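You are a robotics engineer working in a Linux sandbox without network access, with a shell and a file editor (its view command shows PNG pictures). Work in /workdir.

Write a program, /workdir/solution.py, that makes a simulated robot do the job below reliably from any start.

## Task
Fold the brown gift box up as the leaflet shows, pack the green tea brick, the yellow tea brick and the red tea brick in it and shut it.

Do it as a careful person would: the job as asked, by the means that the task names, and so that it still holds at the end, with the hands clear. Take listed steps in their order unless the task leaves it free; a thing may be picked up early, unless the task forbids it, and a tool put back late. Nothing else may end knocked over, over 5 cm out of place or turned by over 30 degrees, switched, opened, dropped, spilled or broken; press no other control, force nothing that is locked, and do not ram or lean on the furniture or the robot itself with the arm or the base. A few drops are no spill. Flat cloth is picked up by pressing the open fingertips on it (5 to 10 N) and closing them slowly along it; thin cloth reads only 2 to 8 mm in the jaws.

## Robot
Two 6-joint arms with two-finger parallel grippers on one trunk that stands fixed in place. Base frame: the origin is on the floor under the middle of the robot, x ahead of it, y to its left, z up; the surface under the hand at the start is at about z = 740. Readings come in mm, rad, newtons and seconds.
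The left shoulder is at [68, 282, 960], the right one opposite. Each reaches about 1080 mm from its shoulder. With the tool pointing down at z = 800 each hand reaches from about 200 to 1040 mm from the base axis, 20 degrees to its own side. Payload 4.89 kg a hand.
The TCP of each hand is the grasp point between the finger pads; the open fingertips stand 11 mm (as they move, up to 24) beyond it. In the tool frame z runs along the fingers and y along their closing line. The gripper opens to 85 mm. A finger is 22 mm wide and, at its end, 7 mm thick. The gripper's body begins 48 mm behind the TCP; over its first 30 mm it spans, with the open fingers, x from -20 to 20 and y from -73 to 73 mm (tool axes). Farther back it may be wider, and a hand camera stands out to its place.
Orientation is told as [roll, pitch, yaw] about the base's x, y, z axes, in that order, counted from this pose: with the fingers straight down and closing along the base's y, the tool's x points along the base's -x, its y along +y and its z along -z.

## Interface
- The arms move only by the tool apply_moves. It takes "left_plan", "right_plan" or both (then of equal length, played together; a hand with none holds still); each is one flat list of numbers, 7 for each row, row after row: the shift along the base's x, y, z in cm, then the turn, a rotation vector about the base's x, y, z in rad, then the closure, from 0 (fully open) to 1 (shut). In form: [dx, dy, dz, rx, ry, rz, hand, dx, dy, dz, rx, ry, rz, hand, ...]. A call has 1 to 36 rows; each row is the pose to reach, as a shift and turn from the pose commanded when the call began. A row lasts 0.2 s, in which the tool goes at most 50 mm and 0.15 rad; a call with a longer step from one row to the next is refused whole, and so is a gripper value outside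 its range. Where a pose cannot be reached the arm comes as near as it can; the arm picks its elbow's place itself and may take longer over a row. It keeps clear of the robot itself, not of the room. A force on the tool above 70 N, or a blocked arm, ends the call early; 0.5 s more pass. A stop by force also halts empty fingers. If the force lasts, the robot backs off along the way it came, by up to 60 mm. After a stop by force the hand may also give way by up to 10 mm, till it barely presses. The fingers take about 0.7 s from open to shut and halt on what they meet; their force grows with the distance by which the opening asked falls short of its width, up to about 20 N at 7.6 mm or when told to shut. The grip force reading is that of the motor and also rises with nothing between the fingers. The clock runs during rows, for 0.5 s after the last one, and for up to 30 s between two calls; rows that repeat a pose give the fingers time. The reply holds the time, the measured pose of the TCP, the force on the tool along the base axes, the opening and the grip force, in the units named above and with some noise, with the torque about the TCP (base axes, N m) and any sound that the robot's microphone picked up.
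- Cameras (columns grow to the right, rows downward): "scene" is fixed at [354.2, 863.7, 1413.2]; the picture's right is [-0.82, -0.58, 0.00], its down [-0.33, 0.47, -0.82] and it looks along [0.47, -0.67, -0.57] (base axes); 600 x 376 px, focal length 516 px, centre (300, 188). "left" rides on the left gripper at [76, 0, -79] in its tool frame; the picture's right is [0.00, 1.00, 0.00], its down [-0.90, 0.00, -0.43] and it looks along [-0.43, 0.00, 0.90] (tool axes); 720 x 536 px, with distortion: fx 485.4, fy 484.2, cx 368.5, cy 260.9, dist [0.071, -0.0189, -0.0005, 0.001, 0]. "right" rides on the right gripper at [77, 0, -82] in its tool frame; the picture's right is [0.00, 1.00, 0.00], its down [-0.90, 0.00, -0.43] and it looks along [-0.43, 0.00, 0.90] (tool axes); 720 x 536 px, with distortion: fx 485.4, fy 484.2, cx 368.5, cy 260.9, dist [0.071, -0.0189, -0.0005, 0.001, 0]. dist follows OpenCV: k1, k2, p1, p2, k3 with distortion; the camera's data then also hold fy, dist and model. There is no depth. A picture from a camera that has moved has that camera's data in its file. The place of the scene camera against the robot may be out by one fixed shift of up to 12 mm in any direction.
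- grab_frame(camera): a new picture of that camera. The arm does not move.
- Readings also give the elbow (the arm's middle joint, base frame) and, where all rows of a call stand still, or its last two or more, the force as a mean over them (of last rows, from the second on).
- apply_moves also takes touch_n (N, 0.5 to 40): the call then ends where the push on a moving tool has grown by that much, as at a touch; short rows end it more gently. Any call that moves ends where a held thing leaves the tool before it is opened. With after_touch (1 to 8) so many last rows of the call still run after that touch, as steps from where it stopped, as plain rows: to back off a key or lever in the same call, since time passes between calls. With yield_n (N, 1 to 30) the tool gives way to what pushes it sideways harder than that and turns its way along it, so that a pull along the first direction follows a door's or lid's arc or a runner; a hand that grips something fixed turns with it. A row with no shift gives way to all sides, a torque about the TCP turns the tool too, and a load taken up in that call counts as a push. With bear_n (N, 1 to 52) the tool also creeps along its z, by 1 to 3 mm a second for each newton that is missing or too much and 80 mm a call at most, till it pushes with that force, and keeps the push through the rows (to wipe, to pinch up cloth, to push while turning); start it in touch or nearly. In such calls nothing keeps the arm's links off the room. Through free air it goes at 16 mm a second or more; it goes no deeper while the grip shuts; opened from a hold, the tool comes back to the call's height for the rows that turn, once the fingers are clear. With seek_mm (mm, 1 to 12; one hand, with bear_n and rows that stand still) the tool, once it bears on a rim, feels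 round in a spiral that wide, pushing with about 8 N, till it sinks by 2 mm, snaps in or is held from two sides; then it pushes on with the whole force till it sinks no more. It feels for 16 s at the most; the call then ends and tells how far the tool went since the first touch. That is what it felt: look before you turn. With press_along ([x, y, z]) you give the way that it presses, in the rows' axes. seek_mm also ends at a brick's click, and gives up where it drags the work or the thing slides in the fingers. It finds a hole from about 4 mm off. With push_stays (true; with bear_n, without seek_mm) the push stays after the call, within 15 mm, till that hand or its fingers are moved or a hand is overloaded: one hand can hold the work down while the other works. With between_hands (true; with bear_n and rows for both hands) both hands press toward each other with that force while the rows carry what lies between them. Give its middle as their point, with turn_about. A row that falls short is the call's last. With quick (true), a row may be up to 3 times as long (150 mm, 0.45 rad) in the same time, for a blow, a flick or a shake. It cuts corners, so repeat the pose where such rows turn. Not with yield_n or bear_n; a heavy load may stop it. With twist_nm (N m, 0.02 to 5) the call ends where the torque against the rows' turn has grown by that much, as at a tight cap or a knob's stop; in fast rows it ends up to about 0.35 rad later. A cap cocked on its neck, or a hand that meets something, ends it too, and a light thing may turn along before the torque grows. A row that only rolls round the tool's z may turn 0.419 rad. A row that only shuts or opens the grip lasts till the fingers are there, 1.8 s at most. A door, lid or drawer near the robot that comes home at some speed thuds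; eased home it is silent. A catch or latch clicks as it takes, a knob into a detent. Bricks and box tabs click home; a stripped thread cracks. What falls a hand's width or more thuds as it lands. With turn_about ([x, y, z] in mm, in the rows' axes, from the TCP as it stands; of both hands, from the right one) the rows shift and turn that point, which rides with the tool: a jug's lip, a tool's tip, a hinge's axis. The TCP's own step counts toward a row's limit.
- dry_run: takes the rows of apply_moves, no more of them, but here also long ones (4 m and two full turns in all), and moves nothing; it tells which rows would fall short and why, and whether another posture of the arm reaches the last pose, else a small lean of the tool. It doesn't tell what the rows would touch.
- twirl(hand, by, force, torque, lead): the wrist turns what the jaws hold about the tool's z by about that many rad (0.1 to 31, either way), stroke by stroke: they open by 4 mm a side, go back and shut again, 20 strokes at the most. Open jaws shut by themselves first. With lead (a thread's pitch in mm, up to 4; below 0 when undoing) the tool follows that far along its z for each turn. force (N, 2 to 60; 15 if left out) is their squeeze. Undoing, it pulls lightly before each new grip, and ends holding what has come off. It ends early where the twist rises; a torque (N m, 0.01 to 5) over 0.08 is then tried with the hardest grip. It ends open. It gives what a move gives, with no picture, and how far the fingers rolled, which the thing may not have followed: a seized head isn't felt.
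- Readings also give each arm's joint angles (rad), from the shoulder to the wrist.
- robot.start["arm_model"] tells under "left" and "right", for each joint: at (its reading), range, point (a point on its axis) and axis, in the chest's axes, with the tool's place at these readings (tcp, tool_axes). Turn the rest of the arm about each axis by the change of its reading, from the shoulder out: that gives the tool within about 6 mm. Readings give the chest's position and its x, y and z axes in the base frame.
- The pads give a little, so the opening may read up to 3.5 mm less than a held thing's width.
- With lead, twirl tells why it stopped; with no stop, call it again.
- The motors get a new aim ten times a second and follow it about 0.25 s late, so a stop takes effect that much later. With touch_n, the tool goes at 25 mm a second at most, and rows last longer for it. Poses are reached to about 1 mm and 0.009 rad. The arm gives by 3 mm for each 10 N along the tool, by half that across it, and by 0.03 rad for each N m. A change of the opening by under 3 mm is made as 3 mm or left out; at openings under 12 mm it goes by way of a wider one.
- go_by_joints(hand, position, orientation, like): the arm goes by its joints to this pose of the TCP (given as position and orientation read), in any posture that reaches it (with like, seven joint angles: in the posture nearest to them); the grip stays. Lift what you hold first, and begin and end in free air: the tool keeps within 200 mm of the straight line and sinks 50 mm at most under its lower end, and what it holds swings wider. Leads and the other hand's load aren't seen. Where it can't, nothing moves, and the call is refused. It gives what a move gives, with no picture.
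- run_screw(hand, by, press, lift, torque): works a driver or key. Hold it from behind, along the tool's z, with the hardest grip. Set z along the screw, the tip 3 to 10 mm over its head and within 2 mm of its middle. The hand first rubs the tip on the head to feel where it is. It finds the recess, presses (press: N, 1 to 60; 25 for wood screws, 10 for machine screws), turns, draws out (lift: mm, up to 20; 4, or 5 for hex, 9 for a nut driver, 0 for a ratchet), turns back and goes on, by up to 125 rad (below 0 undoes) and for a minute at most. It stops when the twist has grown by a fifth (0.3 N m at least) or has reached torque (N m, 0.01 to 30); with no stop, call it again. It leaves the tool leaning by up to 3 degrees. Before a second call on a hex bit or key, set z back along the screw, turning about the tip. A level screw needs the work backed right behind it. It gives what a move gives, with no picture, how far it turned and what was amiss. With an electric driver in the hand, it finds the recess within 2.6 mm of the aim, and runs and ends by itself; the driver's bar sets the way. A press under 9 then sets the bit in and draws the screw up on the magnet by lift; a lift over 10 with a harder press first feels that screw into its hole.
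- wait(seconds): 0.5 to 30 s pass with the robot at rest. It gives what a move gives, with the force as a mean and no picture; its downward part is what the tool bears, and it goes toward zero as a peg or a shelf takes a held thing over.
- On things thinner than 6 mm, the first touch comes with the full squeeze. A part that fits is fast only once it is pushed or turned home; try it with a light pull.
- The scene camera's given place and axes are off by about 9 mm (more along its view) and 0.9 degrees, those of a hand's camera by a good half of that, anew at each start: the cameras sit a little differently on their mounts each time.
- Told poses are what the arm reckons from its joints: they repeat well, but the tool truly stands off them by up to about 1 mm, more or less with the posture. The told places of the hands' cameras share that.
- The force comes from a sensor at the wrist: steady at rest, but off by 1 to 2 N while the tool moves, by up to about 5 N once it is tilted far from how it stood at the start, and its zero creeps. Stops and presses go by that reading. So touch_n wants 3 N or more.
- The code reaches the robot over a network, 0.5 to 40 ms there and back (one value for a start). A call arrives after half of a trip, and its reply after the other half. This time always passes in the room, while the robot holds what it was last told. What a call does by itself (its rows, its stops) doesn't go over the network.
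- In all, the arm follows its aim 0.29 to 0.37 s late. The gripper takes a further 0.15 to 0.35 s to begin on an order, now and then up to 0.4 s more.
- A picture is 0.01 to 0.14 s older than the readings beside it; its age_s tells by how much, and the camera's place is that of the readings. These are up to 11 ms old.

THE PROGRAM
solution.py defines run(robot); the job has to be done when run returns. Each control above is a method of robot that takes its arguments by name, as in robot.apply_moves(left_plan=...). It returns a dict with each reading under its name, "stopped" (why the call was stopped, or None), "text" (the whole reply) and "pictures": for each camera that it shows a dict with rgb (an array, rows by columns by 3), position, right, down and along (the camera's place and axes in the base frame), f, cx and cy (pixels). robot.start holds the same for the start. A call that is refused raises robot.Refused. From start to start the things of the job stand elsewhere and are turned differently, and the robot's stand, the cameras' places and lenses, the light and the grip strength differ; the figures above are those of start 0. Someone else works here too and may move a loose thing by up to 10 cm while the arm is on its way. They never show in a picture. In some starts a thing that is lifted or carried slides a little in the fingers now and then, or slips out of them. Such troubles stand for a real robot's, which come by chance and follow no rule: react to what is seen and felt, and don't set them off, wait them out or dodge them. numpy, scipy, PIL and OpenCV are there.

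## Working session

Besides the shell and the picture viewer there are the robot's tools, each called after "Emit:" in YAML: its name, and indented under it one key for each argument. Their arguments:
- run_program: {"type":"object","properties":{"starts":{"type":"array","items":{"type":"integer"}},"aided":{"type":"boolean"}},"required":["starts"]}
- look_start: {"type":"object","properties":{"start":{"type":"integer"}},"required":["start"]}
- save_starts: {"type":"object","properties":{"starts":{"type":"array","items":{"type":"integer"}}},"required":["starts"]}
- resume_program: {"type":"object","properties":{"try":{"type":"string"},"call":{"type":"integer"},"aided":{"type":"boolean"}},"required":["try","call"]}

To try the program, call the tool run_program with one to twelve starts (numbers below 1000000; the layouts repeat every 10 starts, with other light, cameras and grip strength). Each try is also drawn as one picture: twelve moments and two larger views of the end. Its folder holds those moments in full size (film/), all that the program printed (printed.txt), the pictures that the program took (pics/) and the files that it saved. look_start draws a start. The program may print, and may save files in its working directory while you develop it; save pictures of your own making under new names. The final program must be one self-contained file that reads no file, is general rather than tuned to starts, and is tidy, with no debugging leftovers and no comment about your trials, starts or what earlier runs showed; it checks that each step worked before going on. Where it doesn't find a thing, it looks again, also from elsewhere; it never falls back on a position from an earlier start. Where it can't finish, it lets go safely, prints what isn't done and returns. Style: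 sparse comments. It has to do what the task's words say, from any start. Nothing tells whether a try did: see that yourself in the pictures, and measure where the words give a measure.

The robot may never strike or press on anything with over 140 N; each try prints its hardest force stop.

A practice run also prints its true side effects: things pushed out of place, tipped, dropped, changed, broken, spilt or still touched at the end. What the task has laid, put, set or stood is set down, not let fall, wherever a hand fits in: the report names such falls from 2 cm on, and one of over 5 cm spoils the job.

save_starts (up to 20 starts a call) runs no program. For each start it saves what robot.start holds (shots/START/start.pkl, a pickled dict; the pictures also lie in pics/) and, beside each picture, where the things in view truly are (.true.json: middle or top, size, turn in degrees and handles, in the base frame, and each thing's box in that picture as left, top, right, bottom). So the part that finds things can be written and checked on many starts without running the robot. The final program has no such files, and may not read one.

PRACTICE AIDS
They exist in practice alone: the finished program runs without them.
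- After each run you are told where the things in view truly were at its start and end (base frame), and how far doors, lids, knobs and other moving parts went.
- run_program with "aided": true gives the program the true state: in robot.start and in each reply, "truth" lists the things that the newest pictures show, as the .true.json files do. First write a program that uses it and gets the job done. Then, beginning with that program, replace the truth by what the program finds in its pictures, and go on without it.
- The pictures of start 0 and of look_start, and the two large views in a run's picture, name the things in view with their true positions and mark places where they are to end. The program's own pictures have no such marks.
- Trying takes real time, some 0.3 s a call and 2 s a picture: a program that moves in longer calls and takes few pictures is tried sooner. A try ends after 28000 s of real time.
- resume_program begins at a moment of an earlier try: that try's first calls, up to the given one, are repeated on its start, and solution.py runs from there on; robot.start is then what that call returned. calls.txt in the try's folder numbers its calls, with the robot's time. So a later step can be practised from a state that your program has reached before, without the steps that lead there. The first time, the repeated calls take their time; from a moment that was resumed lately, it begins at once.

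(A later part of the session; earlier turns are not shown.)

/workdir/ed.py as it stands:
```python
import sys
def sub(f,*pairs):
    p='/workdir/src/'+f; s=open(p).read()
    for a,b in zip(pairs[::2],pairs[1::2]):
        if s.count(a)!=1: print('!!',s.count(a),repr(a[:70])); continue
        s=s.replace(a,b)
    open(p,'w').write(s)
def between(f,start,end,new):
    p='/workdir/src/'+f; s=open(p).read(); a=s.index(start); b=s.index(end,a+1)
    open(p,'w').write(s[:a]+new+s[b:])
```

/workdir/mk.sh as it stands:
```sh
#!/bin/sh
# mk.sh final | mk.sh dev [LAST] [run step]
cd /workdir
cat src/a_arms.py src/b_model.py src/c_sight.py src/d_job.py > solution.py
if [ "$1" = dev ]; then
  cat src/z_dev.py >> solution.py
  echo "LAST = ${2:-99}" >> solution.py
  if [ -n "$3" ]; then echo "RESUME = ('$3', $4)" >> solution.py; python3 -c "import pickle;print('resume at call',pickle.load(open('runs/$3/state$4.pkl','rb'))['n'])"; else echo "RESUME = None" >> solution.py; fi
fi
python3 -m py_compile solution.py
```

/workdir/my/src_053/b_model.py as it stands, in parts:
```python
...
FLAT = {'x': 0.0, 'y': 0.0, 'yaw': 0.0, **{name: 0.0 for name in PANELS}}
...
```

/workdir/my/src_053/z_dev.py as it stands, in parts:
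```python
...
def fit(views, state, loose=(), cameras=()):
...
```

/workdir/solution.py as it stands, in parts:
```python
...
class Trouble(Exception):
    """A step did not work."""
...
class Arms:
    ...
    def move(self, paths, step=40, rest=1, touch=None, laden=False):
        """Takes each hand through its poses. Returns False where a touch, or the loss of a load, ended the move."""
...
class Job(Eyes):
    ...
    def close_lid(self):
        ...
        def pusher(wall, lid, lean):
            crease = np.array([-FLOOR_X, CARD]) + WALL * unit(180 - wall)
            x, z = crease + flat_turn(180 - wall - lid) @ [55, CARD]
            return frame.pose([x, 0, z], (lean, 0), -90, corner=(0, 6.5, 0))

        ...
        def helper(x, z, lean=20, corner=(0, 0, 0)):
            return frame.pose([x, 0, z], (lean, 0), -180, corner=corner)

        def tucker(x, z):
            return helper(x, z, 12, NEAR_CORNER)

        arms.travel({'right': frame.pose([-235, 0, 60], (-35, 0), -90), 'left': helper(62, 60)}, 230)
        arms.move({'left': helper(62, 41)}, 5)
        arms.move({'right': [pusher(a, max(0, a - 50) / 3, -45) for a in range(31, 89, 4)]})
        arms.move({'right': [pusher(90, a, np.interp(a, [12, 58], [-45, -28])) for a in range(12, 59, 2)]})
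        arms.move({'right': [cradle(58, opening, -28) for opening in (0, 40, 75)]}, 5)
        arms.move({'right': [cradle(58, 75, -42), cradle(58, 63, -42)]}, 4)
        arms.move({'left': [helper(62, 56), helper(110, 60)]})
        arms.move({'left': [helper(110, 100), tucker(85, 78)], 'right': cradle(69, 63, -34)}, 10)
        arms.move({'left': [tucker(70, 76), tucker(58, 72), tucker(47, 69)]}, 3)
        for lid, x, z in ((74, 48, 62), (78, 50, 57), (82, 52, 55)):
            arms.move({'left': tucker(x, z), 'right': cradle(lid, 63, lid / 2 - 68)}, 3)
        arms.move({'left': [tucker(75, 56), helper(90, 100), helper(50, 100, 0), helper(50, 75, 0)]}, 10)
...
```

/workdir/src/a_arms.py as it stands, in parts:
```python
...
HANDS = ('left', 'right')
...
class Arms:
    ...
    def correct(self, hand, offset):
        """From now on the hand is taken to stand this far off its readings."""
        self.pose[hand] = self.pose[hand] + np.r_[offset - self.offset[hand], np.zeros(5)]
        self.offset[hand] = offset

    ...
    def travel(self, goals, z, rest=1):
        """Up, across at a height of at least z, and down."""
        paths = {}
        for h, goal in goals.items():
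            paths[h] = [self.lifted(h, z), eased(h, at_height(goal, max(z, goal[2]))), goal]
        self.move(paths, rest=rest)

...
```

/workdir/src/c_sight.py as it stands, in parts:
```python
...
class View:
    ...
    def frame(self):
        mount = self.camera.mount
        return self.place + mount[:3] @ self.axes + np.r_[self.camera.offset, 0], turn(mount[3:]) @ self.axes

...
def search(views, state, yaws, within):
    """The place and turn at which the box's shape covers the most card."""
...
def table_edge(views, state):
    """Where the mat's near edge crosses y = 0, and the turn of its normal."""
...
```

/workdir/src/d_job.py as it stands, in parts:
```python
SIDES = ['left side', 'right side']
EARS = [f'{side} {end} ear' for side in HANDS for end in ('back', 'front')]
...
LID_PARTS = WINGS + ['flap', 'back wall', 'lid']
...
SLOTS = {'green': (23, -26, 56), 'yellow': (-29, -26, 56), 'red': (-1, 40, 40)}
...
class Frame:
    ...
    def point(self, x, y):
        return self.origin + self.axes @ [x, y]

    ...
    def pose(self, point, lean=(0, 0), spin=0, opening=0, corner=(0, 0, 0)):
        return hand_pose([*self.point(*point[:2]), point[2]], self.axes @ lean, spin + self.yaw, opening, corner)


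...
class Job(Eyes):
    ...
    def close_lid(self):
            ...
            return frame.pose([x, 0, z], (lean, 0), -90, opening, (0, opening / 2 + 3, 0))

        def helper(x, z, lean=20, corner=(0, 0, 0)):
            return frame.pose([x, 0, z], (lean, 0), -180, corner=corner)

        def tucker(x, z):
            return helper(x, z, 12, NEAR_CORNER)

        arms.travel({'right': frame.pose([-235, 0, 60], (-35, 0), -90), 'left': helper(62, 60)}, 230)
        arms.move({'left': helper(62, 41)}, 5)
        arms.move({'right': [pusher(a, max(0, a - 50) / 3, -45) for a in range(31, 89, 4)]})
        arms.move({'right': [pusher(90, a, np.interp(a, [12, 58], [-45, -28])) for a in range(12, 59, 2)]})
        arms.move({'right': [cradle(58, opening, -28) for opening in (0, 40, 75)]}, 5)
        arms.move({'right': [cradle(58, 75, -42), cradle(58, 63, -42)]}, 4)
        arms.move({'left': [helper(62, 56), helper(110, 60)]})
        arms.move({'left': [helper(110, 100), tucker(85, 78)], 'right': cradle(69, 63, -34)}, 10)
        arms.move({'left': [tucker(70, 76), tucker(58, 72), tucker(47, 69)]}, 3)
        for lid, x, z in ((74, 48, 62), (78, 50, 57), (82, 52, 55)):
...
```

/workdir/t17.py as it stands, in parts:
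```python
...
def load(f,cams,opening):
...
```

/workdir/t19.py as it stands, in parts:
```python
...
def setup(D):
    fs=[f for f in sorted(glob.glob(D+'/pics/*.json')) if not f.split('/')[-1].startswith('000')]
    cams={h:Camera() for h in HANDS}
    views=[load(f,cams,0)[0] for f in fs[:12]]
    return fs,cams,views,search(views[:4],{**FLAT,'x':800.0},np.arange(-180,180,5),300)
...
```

View /workdir/my/e866.png

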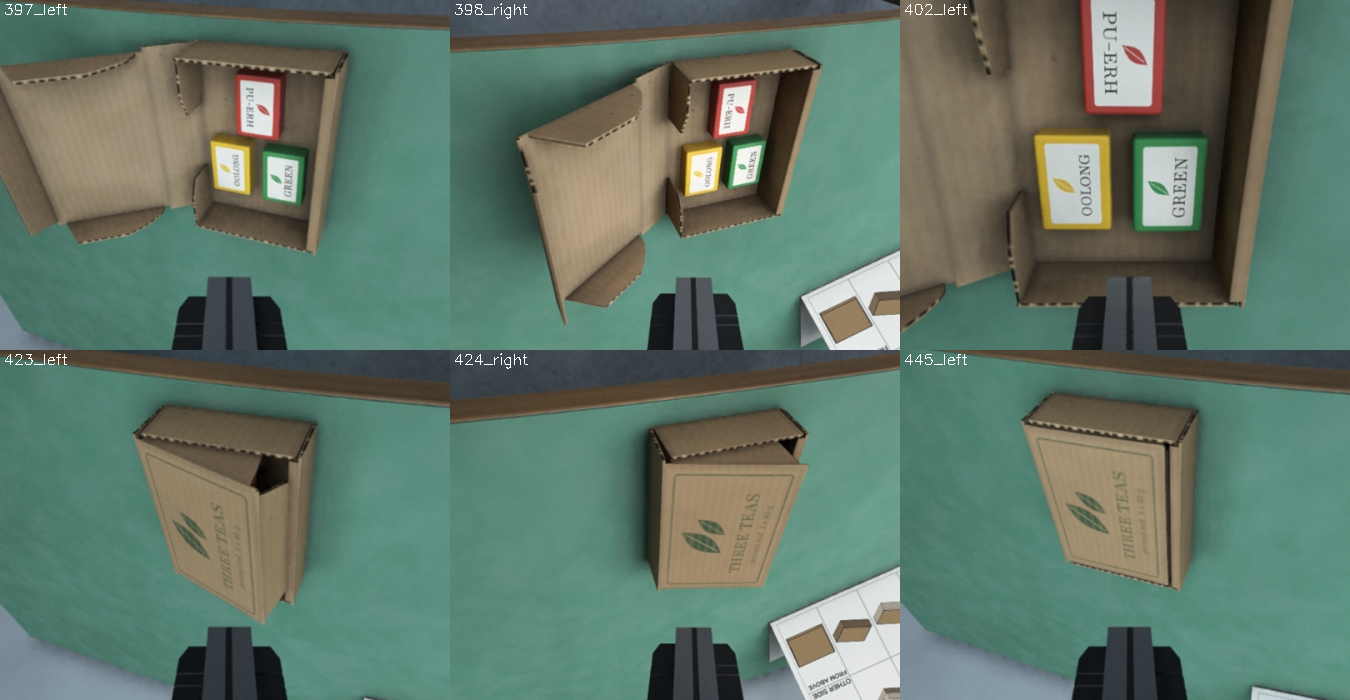

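```bash
cd /workdir; sed -n 1,17p src/z_dev.py; sed -n 44,107p src/z_dev.py
```

```text
import pickle, time, traceback
np.set_printoptions(precision=1, suppress=True, linewidth=250)
LOG, FULL = open('log.txt', 'w'), open('full.txt', 'w')
SHORT = {'lid': 'LID', 'lid flap': 'FL', 'flap': 'FL', 'left lid wing': 'LW', 'right lid wing': 'RW', 'floor': 'tilt'}
def short(k): return SHORT.get(k) or ''.join(w[0] for w in k.split()).upper()
def log(*a):
    print(*a, file=LOG, flush=True); print(*a, file=FULL, flush=True)
class Spy:
    def __init__(s, robot, n0):
        s.r = robot; s.Refused = robot.Refused; s.start = robot.start; s.n = n0; s.T = {}; s.fresh = []; s.B = []; s.job = None; s.hist = []; s.note(s.start)
    def note(s, r):
        if r.get('truth'):
            s.fresh = []; s.B = [t for t in r['truth'] if t['name'] == 'tea brick']
            for t in r['truth']:
                k = t['name'].replace('brown gift box', '').strip()
def fit(views, state, loose=(), cameras=()):
    S, q = _fit(views, state, loose, cameras); b = SPY.T.get('')
    o = f"  [{SPY.n}] fit q{q:.2f} {np.array([S['x'], S['y'], S['yaw']])} "
    if b: o += f"err{np.array([S['x'] - b['centre'][0], S['y'] - b['centre'][1], wrap(S['yaw'] - b['yaw'] - 90)])} "
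    o += ' '.join(f'{short(k)}={S[k]:.0f}' for k in loose)
    for c in cameras: o += f' {c.mount}'
    SPY.last_fit = o + (' | ' + SPY.angles() if loose and b else ''); print(o, file=FULL, flush=True)
    if cameras or q <= 0.7: log(SPY.last_fit)
    return S, q
_look = Eyes.look
def look(self, *a, **k):
    r = _look(self, *a, **k); log(SPY.last_fit); return r
Eyes.look = look
_bricks = View.bricks
def bricks(self, z):
    F = _bricks(self, z); o = ''
    for c, p in F.items():
        o += f'{c}{p} '
        if SPY.B:
            t = min(SPY.B, key=lambda t: np.hypot(*(p[:2] - t['centre'][:2]))); o += f"err{np.r_[p[:2] - t['centre'][:2], wrap(p[2] - t['yaw'], 180)]} "
    print(f'  [{SPY.n}] bricks z{z:.0f}', o, file=FULL, flush=True); return F
View.bricks = bricks
_moved = Eyes.box_has_moved
def box_has_moved(self):
    r = _moved(self)
    if r: log(f'  [{SPY.n}] MOVED')
    return r
Eyes.box_has_moved = box_has_moved
_unl = View.unlabelled_brick
def unlabelled_brick(self, colour, z, state):
    p = _unl(self, colour, z, state); o = ''
    if p is not None and SPY.B:
        t = min(SPY.B, key=lambda t: np.hypot(*(p[:2] - t['centre'][:2]))); o = f"err{np.r_[p[:2] - t['centre'][:2], wrap(p[2] - t['yaw'], 180)]} tilt{t['tilt']}"
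    log(f'  [{SPY.n}] bare z{z:.0f}', colour, p, o); return p
View.unlabelled_brick = unlabelled_brick
def traced(name):
    f = getattr(Job, name)
    def g(self, *a):
        log(f'  [{SPY.n}] >{name}', *a); return f(self, *a)
    setattr(Job, name, g)
for _n in ('rake', 'recover', 'park', 'put_in', 'spot'): traced(_n)
KEEP = ('box', 'bricks', 'packed')
def run(robot):
    global SPY
    first, n0, saved = 0, 0, None
    if RESUME:
        first = RESUME[1]; saved = pickle.load(open(f'/workdir/runs/{RESUME[0]}/state{first}.pkl', 'rb')); n0 = saved['n']
    SPY = Spy(robot, n0); job = SPY.job = Job(SPY)
    if saved:
        for k in KEEP: setattr(job, k, saved.get(k, {}))
        job.packed = set(job.packed)
        job.bricks = {c: b[:3] for c, b in job.bricks.items()}
        job.edge = Frame(*saved['edge']); job.arms.pose = saved['pose']; job.arms.clicks = saved['clicks']
        for h in HANDS: job.cameras[h].mount, job.cameras[h].gain = saved['cams'][h]
    t0 = time.time()
    try:
        for i, (name, step) in list(enumerate(STEPS))[first:LAST]:
            if job.edge: pickle.dump({**{k: getattr(job, k) for k in KEEP}, 'n': SPY.n, 'edge': (job.edge.origin, job.edge.yaw), 'pose': job.arms.pose, 'clicks': job.arms.clicks, 'cams': {h: (c.mount, c.gain) for h, c in job.cameras.items()}}, open(f'state{i}.pkl', 'wb'))
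            log(f'== {i} {step.__name__} from call {SPY.n}' + (f' edge {job.edge.origin[0]:.1f} {job.edge.yaw:.1f}' if i == 1 else ''))
            step(job)
        log('END', SPY.n, f'{time.time() - t0:.0f}s', SPY.angles())
    except Exception as e:
        log('FAILED', SPY.n, repr(e)[:300], ' < '.join(f'{f.name}:{f.lineno}' for f in traceback.extract_tb(e.__traceback__)[::-1][:5]))
    pickle.dump(SPY.hist, open('hist.pkl', 'wb'))
```

```bash
cd /workdir; python3 - <<'E'
from ed import *
sub('z_dev.py',"job.arms.pose = saved['pose']; job.arms.clicks = saved['clicks']\n        for h in HANDS: job.cameras[h].mount, job.cameras[h].gain = saved['cams'][h]",
"job.arms.clicks = saved['clicks']\n        for h in HANDS:\n            c = job.cameras[h]; c.mount, c.gain, c.offset = saved['cams'][h]; job.arms.correct(h, c.offset); job.arms.pose[h][6] = 0\n        job.arms.pose = saved['pose'] or job.arms.pose",
"(c.mount, c.gain) for h","(c.mount, c.gain, c.offset) for h")
E
cat > t23.py <<'E'
from t17 import *
from t19 import setup
import pickle
D='runs/'+sys.argv[1]; call=int(sys.argv[2]); k=int(sys.argv[3])
fs,cams,views,blank=setup(D)
box,share=fit(views,blank,cameras=list(cams.values()))
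e=table_edge(views,box); edge=Frame((e[0]-2,0),e[1])
b={**FLAT,**{n:89 for n in SIDES+EARS},'front wall':90,'wall top':82,'inner wall':98,'left wing':91,'right wing':91,'yaw':edge.yaw-90,'back wall':46,'flap':60}
b['x'],b['y']=edge.point(105,0)
vs=[load(f,cams,0)[0] for f in fs if int(f.split('/')[-1][:3]) in (k,k+1)]
b=search(vs,b,b['yaw']+np.arange(-20,21,4),150); b,s=fit(vs,b,LID_PARTS); b,s=fit(vs,b,['back wall','flap'])
print(s,{n:round(float(b[n]),1) for n in ['x','y','yaw']+LID_PARTS},[c.offset.round(1) for c in cams.values()])
pickle.dump({'box':b,'bricks':{},'packed':set(SLOTS),'n':call,'edge':(edge.origin,edge.yaw),'pose':None,'clicks':2,'cams':{h:(c.mount,c.gain,c.offset) for h,c in cams.items()}},open(D+'/state12.pkl','wb'))
E
python3 t23.py 056_start866 351 397; sh mk.sh dev 99 056_start866 12
```

```text
0.99581589958159 {'x': 782.2, 'y': 1.6, 'yaw': -89.9, 'left wing': 90.1, 'right wing': 96.2, 'flap': 60.2, 'back wall': 34.5, 'lid': 0.8} [array([-0.4, -0.7]), array([0.4, 0.7])]
resume at call 351
```

Emit:
resume_program:
  try: "056_start866"
  call: 351
  aided: true

```text
start 866: the program ran to its end; ended at 1075 s after 21 calls; force stops 0; side effects: none; picture: runs/057_start866/film.png
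truly, at the start (base frame, mm): brown gift box middle [846.0, 55.0, 741.0], turned 59.0 degrees; tea brick middle [735.0, -181.0, 749.0], turned -124.0 degrees; brown gift box inside top [845.0, 56.0, 743.0], turned 59.0 degrees; tea brick middle [932.0, -279.0, 749.0], turned 35.0 degrees; tea brick middle [912.0, 314.0, 749.0], turned 12.0 degrees; brown gift box lid flap middle [637.0, 183.0, 741.0], turned to -0.0 degrees (shut 90.0, open 0.0); brown gift box left side middle [789.0, -38.0, 741.0], turned to 0.0 degrees (shut 90.0, open 0.0); brown gift box left back ear middle [716.0, 7.0, 741.0], turned to 0.0 degrees (shut 90.0, open 0.0); brown gift box right lid wing middle [752.0, 229.0, 741.0], turned to 0.0 degrees (shut 90.0, open 0.0); brown gift box lid middle [703.0, 143.0, 741.0], turned to -0.0 degrees (shut 90.0, open 0.0); brown gift box left front ear middle [865.0, -84.0, 741.0], turned to -0.0 degrees (shut 90.0, open 0.0); brown gift box left lid wing middle [649.0, 60.0, 741.0], turned to 0.0 degrees (shut 90.0, open 0.0); brown gift box back wall middle [772.0, 101.0, 741.0], turned to -0.0 degrees (shut 90.0, open 0.0); brown gift box right back ear middle [829.0, 193.0, 741.0], turned to 0.0 degrees (shut 90.0, open 0.0)
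truly, at the end (base frame, mm): brown gift box middle [783.0, 17.0, 741.0], turned -180.0 degrees; brown gift box right front ear middle [725.0, 78.0, 764.0], turned to 89.6 degrees (shut 90.0, open 0.0); brown gift box right lid wing middle [701.0, 12.0, 769.0], turned to 90.6 degrees (shut 90.0, open 0.0); brown gift box right side middle [697.0, 17.0, 764.0], turned to 89.8 degrees (shut 90.0, open 0.0); brown gift box right back ear middle [722.0, -44.0, 764.0], turned to 89.4 degrees (shut 90.0, open 0.0); brown gift box wall top middle [783.0, 78.0, 787.0], turned to 89.2 degrees (shut 90.0, open 0.0); brown gift box lid flap middle [783.0, 70.0, 767.0], turned to 86.2 degrees (shut 90.0, open 0.0); brown gift box front wall middle [783.0, 81.0, 764.0], turned to 89.3 degrees (shut 90.0, open 0.0); brown gift box inner wall middle [783.0, 74.0, 764.0], turned to 89.9 degrees (shut 90.0, open 0.0); brown gift box lid middle [783.0, 10.0, 786.0], turned to 93.4 degrees (shut 90.0, open 0.0); brown gift box back wall middle [783.0, -48.0, 764.0], turned to 87.2 degrees (shut 90.0, open 0.0); brown gift box left side middle [870.0, 17.0, 764.0], turned to 89.8 degrees (shut 90.0, open 0.0)
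truly, parts that move: brown gift box lid flap turns from 90 (shut) to 0 (open) degrees: -0 at the start, -0 to 125.3 on the way, 86.2 at the end; brown gift box left side turns from 90 (shut) to 0 (open) degrees: 0 at the start, 0 to 148.7 on the way, 89.8 at the end; brown gift box left back ear turns from 90 (shut) to 0 (open) degrees: 0 at the start, -37.8 to 148.2 on the way, 89.4 at the end; brown gift box right lid wing turns from 90 (shut) to 0 (open) degrees: 0 at the start, 0 to 151.8 on the way, 90.6 at the end; brown gift box lid turns from 90 (shut) to 0 (open) degrees: -0 at the start, -1.3 to 93.5 on the way, 93.4 at the end; brown gift box left front ear turns from 90 (shut) to 0 (open) degrees: -0 at the start, -37.9 to 142.1 on the way, 89.6 at the end; brown gift box left lid wing turns from 90 (shut) to 0 (open) degrees: 0 at the start, 0 to 150.1 on the way, 89.6 at the end; brown gift box back wall turns from 90 (shut) to 0 (open) degrees: -0 at the start, -0.4 to 90.6 on the way, 87.2 at the end
```

```bash
cd /workdir; sh mk.sh final; D=$(ls -d runs/* | tail -1); echo $D; sed -E 's/ (IW|LBE|LFE|RBE|RFE|LS|RS|FW|WT|I)=-?[0-9]+\??//g' $D/full.txt | cut -c1-190 | head -50
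```

```text
runs/057_start866
== 12 shut from call 351
[352] l:[63  0 60] F[ 0.6 -0.5 -0.2] r:[-236    0   60] F[-1.3  1.5 -2. ] box[-1  1] -0  BW=36? LW=90 LID=-1 FL=60 RW=91
[353] l:[62 -1 49] F[ 1.6  3.2 12.7] box[-1  0] -0  BW=36? LW=90 LID=-1 FL=60 RW=91
[354] l:[64 -2 51] F[ 6.5  2.8 19.3] r:[-64   0  97] F[-3.1  2.1 -3.4] box[12 -1] -0  BW=77 LW=90 LID=15 FL=60 RW=91
[355] l:[64 -2 51] F[ 6.3  2.3 19.2] r:[-24   0  76] F[-2.6  0.1  1.5] box[12 -1] -0  BW=91 LW=90 LID=45 FL=60 RW=91
[356] l:[64 -2 51] F[ 6.2  2.6 19.4] r:[-55   0  60] F[-1.4  0.5  0.4] w76.0 box[12 -1] -0  BW=91 LW=90? LID=46 FL=60 RW=91
[357] l:[64 -2 51] F[ 6.5  2.5 19.3] r:[-45   0  54] F[-3.8  1.6 -2.7] w62.8 box[12 -1] -0  BW=91 LW=90? LID=46 FL=60 RW=91
[358] l:[110   0  60] F[-0.3 -0.7  0.1] box[14 -1] -0  BW=91 LW=90? LID=45 FL=60 RW=91
[359] l:[96  0 75] F[ 0.2 -0.7 -0.3] r:[-43   0  50] F[-1.8  1.3  0.5] w63.2 box[15 -1] -0  BW=90 LW=90? LID=57 FL=60 RW=91
[360] l:[59  0 66] F[ 4.1  0.2 -0.1] r:[-44   0  53] F[-5.6  3.   7.3] w64.1 box[15 -1] -0  BW=90 LW=90? LID=51 FL=117 RW=91
[361] l:[59  0 60] F[ 2.7 -0.5  0.1] r:[-43   0  49] F[-5.1  1.9  5.8] w63.5 box[15 -1] -0  BW=91 LW=90? LID=59 FL=125 RW=91
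[362] l:[62  0 54] F[ 4.8 -0.3 -0.2] r:[-42  -1  48] F[-4.6  1.9  8.1] w63.5 box[15 -1] -0  BW=90 LW=90? LID=63 FL=124 RW=91
[363] l:[64  0 52] F[ 3.5 -0.4 -0.4] r:[-42  -1  46] F[-4.8  2.   8.7] w63.5 box[15 -1] -0  BW=90 LW=90? LID=67 FL=124 RW=91
[364] l:[50  0 75] F[ 0.9 -0.2  0.1] box[15 -1] -0  BW=89 LW=90? LID=78 FL=96 RW=91
[365] l:[50  0 56] F[ 0.7 -0.7  1.5] box[15 -1] -0  BW=87 LW=90? LID=89 FL=90 RW=91
[366] r:[-111    0  110] F[-1.3  1.3 -2.8] w62.8 box[15 -1] -0  BW=87? LW=90 LID=89 FL=89 RW=91
[367] l:[52 -1 46] F[ 0.2 -0.4  1.3] box[15 -1] -0  BW=87? LW=90 LID=93 FL=86 RW=91
[368] box[15 -1] -0  BW=87? LW=90 LID=94 FL=86 RW=91
[369] l:[52 -1 70] F[ 0.7 -0.  -0.6] box[15 -1] -0  BW=87? LW=90 LID=93 FL=86 RW=91
[370] l:[109 152 242] F[-0.7 -1.1  0. ] r:[-108  152  243] F[-1.3  0.9 -2.3] box[15 -1] -0  BW=87 LW=90? LID=93 FL=86 RW=91
  [372] fit q1.00 [784.2  16.8 -89.9] err[ 1.2 -0.2  0.1] BW=86 LID=92
  [372] fit q1.00 [784.2  16.8 -89.9] err[ 1.2 -0.2  0.1] BW=86 LID=92
  [372] fit q1.00 [784.2  16.8 -89.9] err[ 1.2 -0.2  0.1] BW=86 LID=92 | BW=87 LW=90? LID=93 FL=86 RW=91
END 372 131s BW=87 LW=90? LID=93 FL=86 RW=91
```

```bash
cd /workdir; for d in runs/04[3467]_*; do [ -f $d/full.txt ] && grep -a -A3 '== 12' $d/full.txt | tail -2 | sed -E 's/ (IW|LBE|LFE|RBE|RFE|LS|RS|FW|WT|I|FL)=-?[0-9]+\??//g; s/^\[[0-9]+\] //; s/r:\[[^]]*\] //; s/ +/ /g' | tr '\n' '|' | sed "s/^/${d#runs/0} /" | cut -c1-215 | grep box; done; echo; sed -E 's/ (IW|LBE|LFE|RBE|RFE|LS|RS|FW|WT|I)=-?[0-9]+\??//g' runs/046_start31/full.txt | grep -a -A13 '== 12' | cut -c1-150
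```

```text
43_start33 l:[62 0 48] F[ 0.1 2.8 12.7] box[0 0] -0 BW=46? LW=90 RW=90|l:[62 0 48] F[ 0.4 2.5 12.6] F[-2.4 -1.1 -1.6] box[ 0 -1] -0 BW=90 LW=90 LID=4 RW=90|
44_start25 l:[62 -1 48] F[ 0.6 4.4 15.7] box[0 0] -0 BW=43? LW=90 RW=90|l:[62 -1 48] F[ 0.6 4. 15.6] F[-2. -0.6 2.1] box[0 0] -0 BW=90 LW=90 LID=4 RW=90|
44_start26 l:[62 0 49] F[ 0.3 5.8 16.3] box[ 1 -1] 0 BW=36? LW=88 LID=-1 RW=91|l:[62 0 49] F[-0.3 5.2 16.3] F[-2.2 -2.7 0.5] box[ 1 -1] 0 BW=90 LW=88 LID=4 RW=91|
44_start30 l:[62 0 48] F[ 0.9 3.9 15.4] box[0 0] 0 BW=46? LW=90 RW=90|l:[62 0 48] F[ 0.6 4. 16.5] F[ 0.2 -1.7 0.9] box[0 0] 0 BW=90 LW=90 LID=4 RW=90|
46_start31 l:[62 0 48] F[ 2.2 5.1 14.4] box[-1 1] -0 BW=46? LW=91 RW=90|l:[62 0 48] F[ 1.9 4.7 14.2] F[ 2.8 -2.4 0.8] box[-1 1] -0 BW=90 LW=91 LID=6 RW=90|
46_start32 l:[62 0 48] F[ 1.7 3.6 15.7] box[-1 1] -0 BW=46? LW=91 RW=90|l:[62 0 48] F[ 1.6 3.3 15.5] F[-3.1 -4.2 0.7] box[-1 0] -0 BW=90 LW=91 LID=6 RW=90|
46_start34 l:[62 0 48] F[ 0.3 3.2 14.4] box[0 0] -0 BW=46? LW=90 RW=91|l:[62 -1 48] F[ 0.4 2.7 14.3] F[-2.4 1.3 -1.2] box[0 0] -0 BW=90 LW=90 LID=5 RW=91|
46_start35 l:[62 0 48] F[ 2.1 1.3 13.6] box[-1 0] 0 BW=46? LW=91 RW=90|l:[62 0 47] F[ 1.6 1.4 13.7] F[-1.1 -1. 1.4] box[-1 0] 0 BW=90 LW=91 LID=5 RW=90|
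46_start37 l:[62 0 48] F[ 0.9 3.4 13.9] box[0 0] -1 BW=46? LW=89 RW=92|l:[62 0 48] F[ 0.9 3.2 13.8] F[-0.9 0.6 1.6] box[0 0] -1 BW=90 LW=89 LID=4 RW=92|
46_start38 l:[61 0 48] F[ 1.5 3.6 12.8] box[0 0] 0 BW=46? LW=90 RW=89|l:[61 0 48] F[ 1.4 4. 12.7] F[ 0.2 -0.1 -0.9] box[0 0] 0 BW=90 LW=90 LID=5 RW=89|
46_start39 l:[61 0 48] F[-1. 2.7 14.5] box[0 0] -0 BW=46? LW=89 RW=91|l:[61 0 48] F[-0.7 2.4 14.2] F[-1.9 1.5 1.5] box[0 0] -0 BW=90 LW=89 LID=5 RW=91|
46_start40 l:[61 0 48] F[-1.1 2.9 13.3] box[0 0] -0 BW=46? LW=89 RW=90|l:[61 0 48] F[-1. 2.9 13.2] F[-1.7 -0.3 -0.8] box[0 0] -0 BW=90 LW=89 LID=4 RW=90|
46_start43 l:[62 0 47] F[ 1. 5. 12.5] F[-3.9 1.8 -1.5] box[-1 0] -0 BW=46? LW=91 RW=90|l:[62 0 47] F[ 1.1 4.7 12.2] F[-5.6 1.6 -2.3] box[-1 0] -0 BW=90 LW=91 LID=5 RW=90|
47_start22 l:[61 0 48] F[ 2.3 3.3 14.3] box[-1 0] 0 BW=45? LW=90 RW=88|l:[61 0 48] F[ 2.2 3.2 14.5] F[-2.8 1. -0.3] box[-1 0] 0 BW=90 LW=90 LID=5 RW=88|
47_start24 l:[62 -1 48] F[-2. 2.7 14.4] box[ 0 -2] -0 BW=46? LW=90 RW=90|l:[62 -1 48] F[ 0. 3.9 15.3] F[-3.7 -0.3 -0.6] box[ 0 -2] -0 BW=90 LW=90 LID=4 RW=90|
47_start27 l:[61 0 49] F[ 2.1 4.1 14.4] box[ 0 -1] -0 BW=44? LW=90 RW=92|l:[62 0 48] F[ 2.8 3.7 15.2] F[ 0.2 0.5 -1.1] box[ 0 -1] -0 BW=90 LW=90 LID=5 RW=92|
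47_start28 l:[62 0 48] F[ 2.1 3.3 16.4] box[0 0] -0 BW=45? LW=91 RW=90|l:[62 0 48] F[ 2.2 3.3 16.3] F[-2.2 0.2 -0.1] box[0 0] -0 BW=90 LW=91 LID=5 RW=90|
47_start29 l:[62 0 48] F[ 0.4 3.8 14.1] box[0 1] -0 BW=46? LW=88 RW=89|l:[62 0 48] F[ 0.2 3.5 14.2] F[-2.2 1. 0.4] box[0 1] -0 BW=90 LW=88 LID=4 RW=89|
47_start36 l:[62 -1 48] F[ 1.5 3.7 13.1] box[ 1 -1] 0 BW=46? LW=90 RW=90|l:[62 -1 48] F[ 1.4 3.3 13.4] F[ 2.4 2.1 -0.2] box[ 1 -1] 0 BW=90 LW=90 LID=4 RW=90|

== 12 shut from call 287
[288] l:[62  0 60] F[0.4 0.7 0.2] r:[-235    0   60] F[ 3.2 -1.2  1. ] box[-1  1] -0  BW=46? LW=91 FL=61 RW=90
[289] l:[62  0 48] F[ 2.2  5.1 14.4] box[-1  1] -0  BW=46? LW=91 FL=61 RW=90
[290] l:[62  0 48] F[ 1.9  4.7 14.2] r:[-63   0  97] F[ 2.8 -2.4  0.8] box[-1  1] -0  BW=90 LW=91 LID=6 FL=61 RW=90
[291] l:[62  0 48] F[ 2.8  3.8 13.4] r:[-25   0  77] F[-2.6 -0.2  7.6] box[-1  0] -0  BW=91 LW=91 LID=53 FL=60 RW=90
[292] l:[62 -1 48] F[ 2.8  3.3 13.5] r:[-54   0  62] F[1.8 0.8 7.9] w76.4 box[-1  0] -0  BW=86 LW=91 LID=59 FL=53 RW=90?
  [293] STOP stopped in row 6 (right hand): the held thing left the tool; the commanded pose is now the measured one
[293] r:[-45   1  57] F[ 3.9 -2.   2.5] w63.7 box[-1  0] -0  BW=85 LW=91 LID=61 FL=50 RW=90?
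[294] l:[62 -1 48] F[ 3.9  3.5 13.4] r:[-45   0  56] F[0.1 1.7 7.7] w64.0 box[-1  0] -0  BW=86 LW=91 LID=61 FL=51 RW=90?
[295] l:[110   0  59] F[0.  0.6 0.3] r:[-44   0  54] F[ 4.3 -2.   2.5] w63.7 box[-1  0] -0  BW=89 LW=91 LID=59 FL=49 RW=90
[296] l:[95  0 75] F[0.7 0.1 0.5] r:[-42  -1  49] F[ 2.7 -1.6  3. ] w63.7 box[0 0] -0  BW=90 LW=91 LID=68 FL=49 RW=90
[297] l:[59  0 66] F[ 4.5 -0.9  0.4] r:[-42  -1  49] F[ 1.2 -1.2  3.8] w64.0 box[0 0] -0  BW=85 LW=91 LID=74 FL=100 RW=90?
[298] l:[60  0 59] F[ 4.2 -0.9  0.6] r:[-41  -1  47] F[ 0.7 -0.1  5.3] w64.0 box[0 0] -0  BW=85 LW=90 LID=77 FL=101 RW=90?
[299] l:[61  0 53] F[3.9 0.9 0.6] r:[-40  -1  45] F[ 1.1 -0.2  6.3] w64.5 box[0 0] -0  BW=86 LW=90 LID=80 FL=100 RW=90?
```

```bash
cd /workdir; sh mk.sh dev 99 056_start866 12; python3 - <<'E'
s=open('solution.py').read()
old="        arms.move({'right': [pusher(a, max(0, a - 50) / 3, -45) for a in range(31, 89, 4)]})\n"
new="""        for q in np.linspace(arms.pose['right'], pusher(31, 0, -45), 6)[1:]: arms.move({'right': q})
        for a in range(35, 89, 4): arms.move({'right': pusher(a, max(0, a - 50) / 3, -45)})
        raise Trouble('probe')
"""
assert old in s
open('solution.py','w').write(s.replace(old,new))
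E
```

```text
resume at call 351
```

Emit:
resume_program:
  try: "056_start866"
  call: 351
  aided: true

```text
start 866: the program ran to its end; ended at 1026 s after 21 calls; force stops 0; side effects: gift box roll is still touched; gift box lid is still touched; picture: runs/058_start866/film.png
truly, at the start (base frame, mm): brown gift box middle [846.0, 55.0, 741.0], turned 59.0 degrees; tea brick middle [735.0, -181.0, 749.0], turned -124.0 degrees; brown gift box inside top [845.0, 56.0, 743.0], turned 59.0 degrees; tea brick middle [932.0, -279.0, 749.0], turned 35.0 degrees; tea brick middle [912.0, 314.0, 749.0], turned 12.0 degrees; brown gift box lid flap middle [637.0, 183.0, 741.0], turned to -0.0 degrees (shut 90.0, open 0.0); brown gift box left side middle [789.0, -38.0, 741.0], turned to 0.0 degrees (shut 90.0, open 0.0); brown gift box left back ear middle [716.0, 7.0, 741.0], turned to 0.0 degrees (shut 90.0, open 0.0); brown gift box right lid wing middle [752.0, 229.0, 741.0], turned to 0.0 degrees (shut 90.0, open 0.0); brown gift box lid middle [703.0, 143.0, 741.0], turned to -0.0 degrees (shut 90.0, open 0.0); brown gift box left front ear middle [865.0, -84.0, 741.0], turned to -0.0 degrees (shut 90.0, open 0.0); brown gift box left lid wing middle [649.0, 60.0, 741.0], turned to 0.0 degrees (shut 90.0, open 0.0); brown gift box back wall middle [772.0, 101.0, 741.0], turned to -0.0 degrees (shut 90.0, open 0.0); brown gift box right back ear middle [829.0, 193.0, 741.0], turned to 0.0 degrees (shut 90.0, open 0.0)
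truly, at the end (base frame, mm): brown gift box middle [783.0, 11.0, 741.0], turned -180.0 degrees; tea brick middle [809.0, 34.0, 752.0], turned -179.0 degrees; brown gift box inside top [783.0, 10.0, 743.0], turned -180.0 degrees; tea brick middle [808.0, -18.0, 752.0], turned -180.0 degrees; tea brick middle [741.0, 9.0, 752.0], turned 0.0 degrees; brown gift box lid middle [784.0, -58.0, 845.0], turned to 3.8 degrees (shut 90.0, open 0.0); brown gift box wall top middle [783.0, 72.0, 787.0], turned to 89.1 degrees (shut 90.0, open 0.0); brown gift box front wall middle [783.0, 75.0, 764.0], turned to 90.6 degrees (shut 90.0, open 0.0); brown gift box inner wall middle [783.0, 68.0, 764.0], turned to 90.0 degrees (shut 90.0, open 0.0); brown gift box lid flap middle [784.0, -44.0, 914.0], turned to 60.1 degrees (shut 90.0, open 0.0); brown gift box right front ear middle [725.0, 71.0, 764.0], turned to 90.8 degrees (shut 90.0, open 0.0); brown gift box right lid wing middle [702.0, -42.0, 849.0], turned to 90.7 degrees (shut 90.0, open 0.0); brown gift box left lid wing middle [866.0, -41.0, 849.0], turned to 89.7 degrees (shut 90.0, open 0.0); brown gift box back wall middle [784.0, -55.0, 764.0], turned to 84.9 degrees (shut 90.0, open 0.0); brown gift box right back ear middle [723.0, -50.0, 764.0], turned to 89.2 degrees (shut 90.0, open 0.0); brown gift box left back ear middle [845.0, -49.0, 764.0], turned to 89.2 degrees (shut 90.0, open 0.0)
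truly, parts that move: brown gift box lid flap turns from 90 (shut) to 0 (open) degrees: -0 at the start, -0 to 78.2 on the way, 60.1 at the end; brown gift box left side turns from 90 (shut) to 0 (open) degrees: 0 at the start, 0 to 89.9 on the way, 89.9 at the end; brown gift box left back ear turns from 90 (shut) to 0 (open) degrees: 0 at the start, 0 to 89.2 on the way, 89.2 at the end; brown gift box right lid wing turns from 90 (shut) to 0 (open) degrees: 0 at the start, 0 to 90.7 on the way, 90.7 at the end; brown gift box lid turns from 90 (shut) to 0 (open) degrees: -0 at the start, -0.8 to 14.8 on the way, 3.8 at the end; brown gift box left front ear turns from 90 (shut) to 0 (open) degrees: -0 at the start, -0 to -0 on the way, -0 at the end; brown gift box left lid wing turns from 90 (shut) to 0 (open) degrees: 0 at the start, 0 to 89.7 on the way, 89.7 at the end; brown gift box back wall turns from 90 (shut) to 0 (open) degrees: -0 at the start, -0 to 84.9 on the way, 84.9 at the end
```

```bash
cd /workdir; sh mk.sh final; D=$(ls -d runs/* | tail -1); echo $D; sed -E 's/ (IW|LBE|LFE|RBE|RFE|LS|RS|FW|WT|I|FL)=-?[0-9]+\??//g;s/ +/ /g' $D/full.txt | cut -c1-150 | head -24; sed -E 's/ +/ /g' $D/full.txt | sed -n 2p | cut -c60-
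```

```text
runs/058_start866
== 12 shut from call 351
[352] l:[62 0 60] F[ 0.5 -0.3 0.2] r:[-235 0 60] F[-1.4 1.5 -2.1] box[-1 1] -0 BW=36? LW=90 LID=-1 RW=91
[353] l:[62 -1 48] F[ 1.6 3.6 12.6] box[-1 1] -0 BW=36? LW=90 LID=-1 RW=91
[354] l:[62 -1 48] F[ 1.5 3.7 12.4] r:[-219 0 57] F[-1.9 1.4 -2.7] box[-1 1] -0 BW=36? LW=90 LID=-1 RW=91
[355] l:[62 -1 48] F[ 1.5 3.5 12.7] r:[-203 0 55] F[-2.1 1.6 -2.7] box[-1 1] -0 BW=36 LW=90 LID=-1 RW=91
[356] l:[62 -1 48] F[ 1.8 3.6 12.6] r:[-188 0 53] F[-2.8 1.7 -2.4] box[-1 1] -0 BW=37 LW=90 LID=-1 RW=91
[357] l:[63 -1 49] F[ 3.2 -0.5 14. ] r:[-176 -2 56] F[-14.8 2.3 6.1] box[3 0] -0 BW=39 LW=90 LID=-1 RW=91
[358] l:[66 -1 50] F[10.3 2.3 17.4] r:[-165 -3 58] F[-25.1 1.6 15.2] box[11 -1] -0 BW=40 LW=90 LID=-1 RW=91
[359] l:[66 -1 50] F[11.2 2.2 17.6] r:[-160 -3 63] F[-22.5 0.8 14.5] box[11 -1] -0 BW=42 LW=90 LID=-1 RW=91
[360] l:[66 -1 50] F[11.2 2. 17.7] r:[-155 -3 68] F[-20.4 2.9 13.7] box[12 -1] -0 BW=44 LW=90 LID=-1 RW=91
[361] l:[66 -1 50] F[11.2 2. 17.7] r:[-150 -3 73] F[-18.8 1.4 13.9] box[12 -1] -0 BW=47 LW=90 LID=-1 RW=91
[362] l:[66 -1 50] F[10.7 1.9 17.6] r:[-144 -3 78] F[-16.9 2.8 13.7] box[12 -1] -0 BW=48 LW=90 LID=2 RW=91
[363] l:[66 -1 50] F[10.2 1.8 17.6] r:[-137 -3 83] F[-14.5 0.5 12.5] box[12 -1] -0 BW=48 LW=90 LID=6 RW=91
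[364] l:[66 -1 50] F[10.2 1.9 17.6] r:[-131 -3 88] F[-13. 1.6 11.9] box[12 -1] -0 BW=48 LW=90 LID=11 RW=91
[365] l:[66 -1 50] F[10.3 2. 17.7] r:[-123 -2 92] F[-12.3 -0.2 12.2] box[12 -1] -0 BW=48 LW=90 LID=15 RW=91
[366] l:[64 -2 51] F[ 5.5 1. 18.5] r:[-112 -1 87] F[-2.3 1.5 -3.8] box[10 -1] -0 BW=62 LW=90 LID=4 RW=91
[367] l:[64 -2 51] F[ 5.6 1.1 18.1] r:[-104 -1 91] F[-2.4 1.7 -3.2] box[10 -1] -0 BW=65 LW=90 LID=4 RW=91
[368] l:[64 -2 51] F[ 5.7 0.9 18.2] r:[-96 -1 93] F[-2.7 1.4 -3.3] box[10 -1] -0 BW=68 LW=90 LID=4 RW=91
[369] l:[64 -2 51] F[ 5.7 1. 18.1] r:[-88 0 94] F[-2.7 1.8 -3.1] box[10 -1] -0 BW=72 LW=90 LID=4 RW=91
[370] l:[64 -2 51] F[ 5.8 0.9 18.1] r:[-80 -1 96] F[-2.9 1.9 -3.8] box[10 -1] -0 BW=76 LW=90 LID=4 RW=91
[371] l:[64 -2 51] F[ 5.6 0.9 18.2] r:[-72 -1 97] F[-3.1 1.3 -2.7] box[ 9 -1] -0 BW=81 LW=90 LID=4 RW=91
[372] l:[64 -2 51] F[ 5.6 1. 18.4] r:[-64 -1 96] F[-3.2 1.2 -3. ] box[ 9 -1] -0 BW=85 LW=90 LID=4 RW=91
FAILED 372 Trouble('probe') close_lid:1387 < shut:1407 < run:1557
 -2.1] box[-1 1] -0 BW=36? FW=89 IW=90 LBE=88 LW=90 LS=90 LID=-1 FL=60 RBE=89 RW=91 RS=90 WT=89
```

```bash
cd /workdir; python3 - <<'E'
import glob,json,numpy as np,cv2
from PIL import Image
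T=[]
for s in range(50,60):
    j=json.load(open(f'shots/{s}/pics/000_scene.json')); im=np.array(Image.open(f'shots/{s}/pics/000_scene.png').convert('RGB'))
    A=np.array([j['right'],j['down'],j['along']])
    px=lambda p:tuple(int(v) for v in (lambda q:q[:2]/q[2]*j['f']+[j['cx'],j['cy']])(A@(np.array(p,float)-j['position'])))
    x={0:680,1:731,2:682,3:731,4:731,5:681,6:783,7:678,8:679,9:683}[s%10]
    cv2.polylines(im,[np.array([px([x+a,b,740]) for a,b in ((-110,-150),(110,-150),(110,-400),(-110,-400))])],True,(255,0,0),2)
    T.append(cv2.resize(im[40:376,100:560],(276,202),interpolation=cv2.INTER_AREA))
Image.fromarray(np.vstack([np.hstack(T[k:k+5]) for k in (0,5)])).save('my/lay.png')
E
```

```text
(no output)
```

View /workdir/my/lay.png

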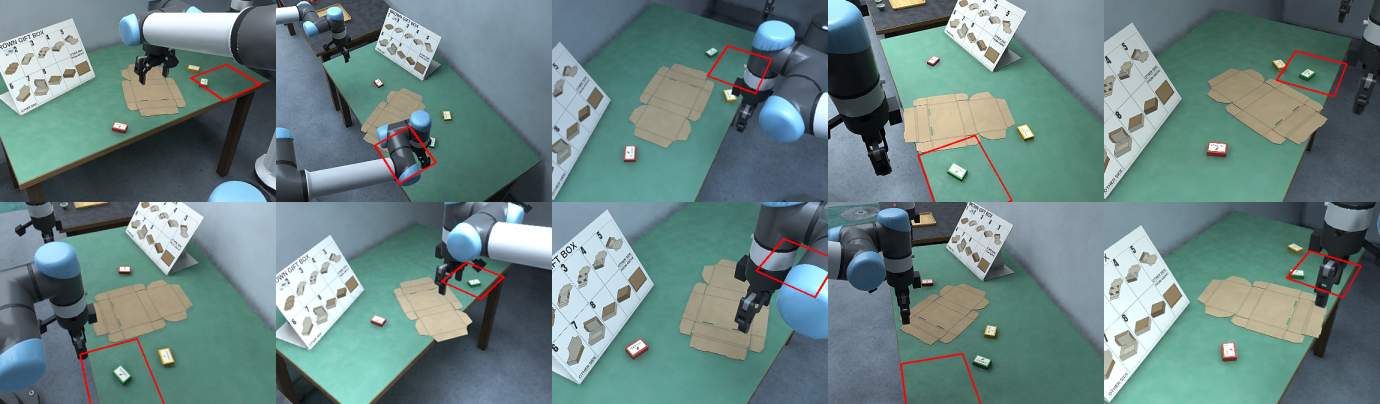

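```bash
cd /workdir; python3 - <<'E'
from ed import *
sub('d_job.py',
"""        arms.travel({'right': frame.pose([-235, 0, 60], (-35, 0), -90), 'left': helper(62, 60)}, 230)
""","""        # The pusher comes in low, so that the lid's edge cannot catch on the finger's link.
        arms.travel({'right': frame.pose([-235, 0, 26], (-35, 0), -90), 'left': helper(62, 60)}, 230)
""","for a in range(31, 89, 4)]})","for a in range(15, 89, 4)]})")
E
sh mk.sh dev 99 056_start866 12
```

```text
resume at call 351
```

Emit:
resume_program:
  try: "056_start866"
  call: 351
  aided: true

```text
start 866: the program ran to its end; ended at 1075 s after 21 calls; force stops 0; side effects: none; picture: runs/059_start866/film.png
truly, at the start (base frame, mm): brown gift box middle [846.0, 55.0, 741.0], turned 59.0 degrees; tea brick middle [735.0, -181.0, 749.0], turned -124.0 degrees; brown gift box inside top [845.0, 56.0, 743.0], turned 59.0 degrees; tea brick middle [932.0, -279.0, 749.0], turned 35.0 degrees; tea brick middle [912.0, 314.0, 749.0], turned 12.0 degrees; brown gift box lid flap middle [637.0, 183.0, 741.0], turned to -0.0 degrees (shut 90.0, open 0.0); brown gift box left side middle [789.0, -38.0, 741.0], turned to 0.0 degrees (shut 90.0, open 0.0); brown gift box left back ear middle [716.0, 7.0, 741.0], turned to 0.0 degrees (shut 90.0, open 0.0); brown gift box right lid wing middle [752.0, 229.0, 741.0], turned to 0.0 degrees (shut 90.0, open 0.0); brown gift box lid middle [703.0, 143.0, 741.0], turned to -0.0 degrees (shut 90.0, open 0.0); brown gift box left front ear middle [865.0, -84.0, 741.0], turned to -0.0 degrees (shut 90.0, open 0.0); brown gift box left lid wing middle [649.0, 60.0, 741.0], turned to 0.0 degrees (shut 90.0, open 0.0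); brown gift box back wall middle [772.0, 101.0, 741.0], turned to -0.0 degrees (shut 90.0, open 0.0); brown gift box right back ear middle [829.0, 193.0, 741.0], turned to 0.0 degrees (shut 90.0, open 0.0)
truly, at the end (base frame, mm): brown gift box middle [782.0, 5.0, 741.0], turned -180.0 degrees; brown gift box right front ear middle [723.0, 66.0, 764.0], turned to 89.6 degrees (shut 90.0, open 0.0); brown gift box right back ear middle [721.0, -56.0, 764.0], turned to 89.4 degrees (shut 90.0, open 0.0); brown gift box right lid wing middle [700.0, 1.0, 770.0], turned to 89.9 degrees (shut 90.0, open 0.0); brown gift box wall top middle [781.0, 66.0, 787.0], turned to 88.9 degrees (shut 90.0, open 0.0); brown gift box right side middle [695.0, 5.0, 764.0], turned to 89.9 degrees (shut 90.0, open 0.0); brown gift box lid flap middle [781.0, 58.0, 768.0], turned to 86.7 degrees (shut 90.0, open 0.0); brown gift box front wall middle [781.0, 70.0, 764.0], turned to 89.3 degrees (shut 90.0, open 0.0); brown gift box inner wall middle [781.0, 62.0, 764.0], turned to 90.2 degrees (shut 90.0, open 0.0); brown gift box lid middle [782.0, -2.0, 786.0], turned to 92.8 degrees (shut 90.0, open 0.0); brown gift box back wall middle [782.0, -60.0, 764.0], turned to 87.2 degrees (shut 90.0, open 0.0); brown gift box left side middle [868.0, 5.0, 764.0], turned to 89.9 degrees (shut 90.0, open 0.0)
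truly, parts that move: brown gift box lid flap turns from 90 (shut) to 0 (open) degrees: -0 at the start, -0 to 103.5 on the way, 86.7 at the end; brown gift box left side turns from 90 (shut) to 0 (open) degrees: 0 at the start, 0 to 89.9 on the way, 89.9 at the end; brown gift box left back ear turns from 90 (shut) to 0 (open) degrees: 0 at the start, 0 to 90.1 on the way, 89.4 at the end; brown gift box right lid wing turns from 90 (shut) to 0 (open) degrees: 0 at the start, 0 to 90.7 on the way, 89.9 at the end; brown gift box lid turns from 90 (shut) to 0 (open) degrees: -0 at the start, -0.8 to 92.8 on the way, 92.8 at the end; brown gift box left front ear turns from 90 (shut) to 0 (open) degrees: -0 at the start, -0 to -0 on the way, -0 at the end; brown gift box left lid wing turns from 90 (shut) to 0 (open) degrees: 0 at the start, 0 to 89.7 on the way, 88.9 at the end; brown gift box back wall turns from 90 (shut) to 0 (open) degrees: -0 at the start, -0 to 90.6 on the way, 87.2 at the end
```

```bash
cd /workdir; sh mk.sh final; D=$(ls -d runs/* | tail -1); echo $D; sed -E 's/ (IW|LBE|LFE|RBE|RFE|LS|RS|FW|WT|I|LW|RW)=-?[0-9]+\??//g;s/ +/ /g' $D/full.txt | cut -c1-140 | head -20
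```

```text
runs/059_start866
== 12 shut from call 351
[352] l:[62 0 60] F[ 0.4 -0.5 0.5] r:[-235 -1 26] F[-1.2 1.5 -1.9] box[-1 1] -0 BW=36? LID=-1 FL=60
[353] l:[62 0 48] F[ 1.2 3.5 13.3] box[-1 1] -0 BW=36? LID=-1 FL=60
[354] l:[62 0 48] F[ 1. 2.7 13.2] r:[-64 -1 97] F[-3.5 1.3 -3.6] box[-1 0] -0 BW=90 LID=4 FL=60
[355] l:[62 -1 48] F[ 1.4 2.4 13. ] r:[-25 -1 75] F[-4.7 2.1 1.3] box[0 0] -0 BW=91 LID=54 FL=60
[356] l:[62 -1 48] F[ 1.9 2.1 12.6] r:[-55 0 60] F[-1.1 1.6 1.5] w76.0 box[0 0] -0 BW=90 LID=54 FL=60
[357] l:[62 -1 48] F[ 1.9 2.2 12.7] r:[-44 0 55] F[-3.8 2.3 0.9] w63.2 box[0 0] -0 BW=90 LID=55 FL=60
[358] l:[110 0 60] F[-0.1 -0.3 -0.4] box[0 0] -0 BW=90 LID=56 FL=56
[359] l:[96 0 76] F[ 0.4 -0.6 0.1] r:[-43 -1 49] F[-1.4 0.9 -0.2] w63.2 box[1 1] -0 BW=90 LID=66 FL=56
[360] l:[58 0 67] F[ 3.9 -1.3 0.1] r:[-43 -1 50] F[-3.9 1.7 1.2] w63.2 box[1 1] -0 BW=86 LID=70 FL=104
[361] l:[59 0 59] F[ 3. -1.3 0. ] r:[-42 -1 48] F[-3.9 1.5 2.1] w63.5 box[1 0] -0 BW=86 LID=74 FL=103
[362] l:[61 0 54] F[ 2.8 -0.1 -1. ] r:[-41 -1 45] F[-3.8 0.2 2.5] w63.5 box[1 0] -0 BW=86 LID=79 FL=98
[363] l:[63 0 53] F[ 2.2 -0.1 -0.6] r:[-41 -1 42] F[-3. 2.2 3. ] w63.5 box[1 0] -0 BW=86 LID=82 FL=92
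[364] l:[50 0 76] F[ 0.8 -0.2 0.1] box[3 1] -0 BW=86 LID=84 FL=92
[365] l:[51 0 57] F[ 1.3 -0.3 1.5] box[3 1] -0 BW=87 LID=89 FL=89
[366] r:[-110 0 110] F[-1.2 1.2 -2.4] w62.8 box[3 1] -0 BW=87 LID=90 FL=89
[367] l:[52 0 49] F[-0.5 0.9 5.1] box[3 1] -0 BW=87 LID=93 FL=87
[368] l:[52 0 49] F[-0.2 0.8 5. ] box[3 0] -0 BW=87 LID=93 FL=87
[369] l:[52 0 70] F[ 0.5 -0.5 -0.5] box[3 0] -0 BW=87 LID=93 FL=87
[370] l:[109 152 243] F[ 0.1 -1.2 -0.1] r:[-108 152 242] F[-1.4 0.5 -2.7] box[3 0] -0 BW=87 LID=93 FL=87
```

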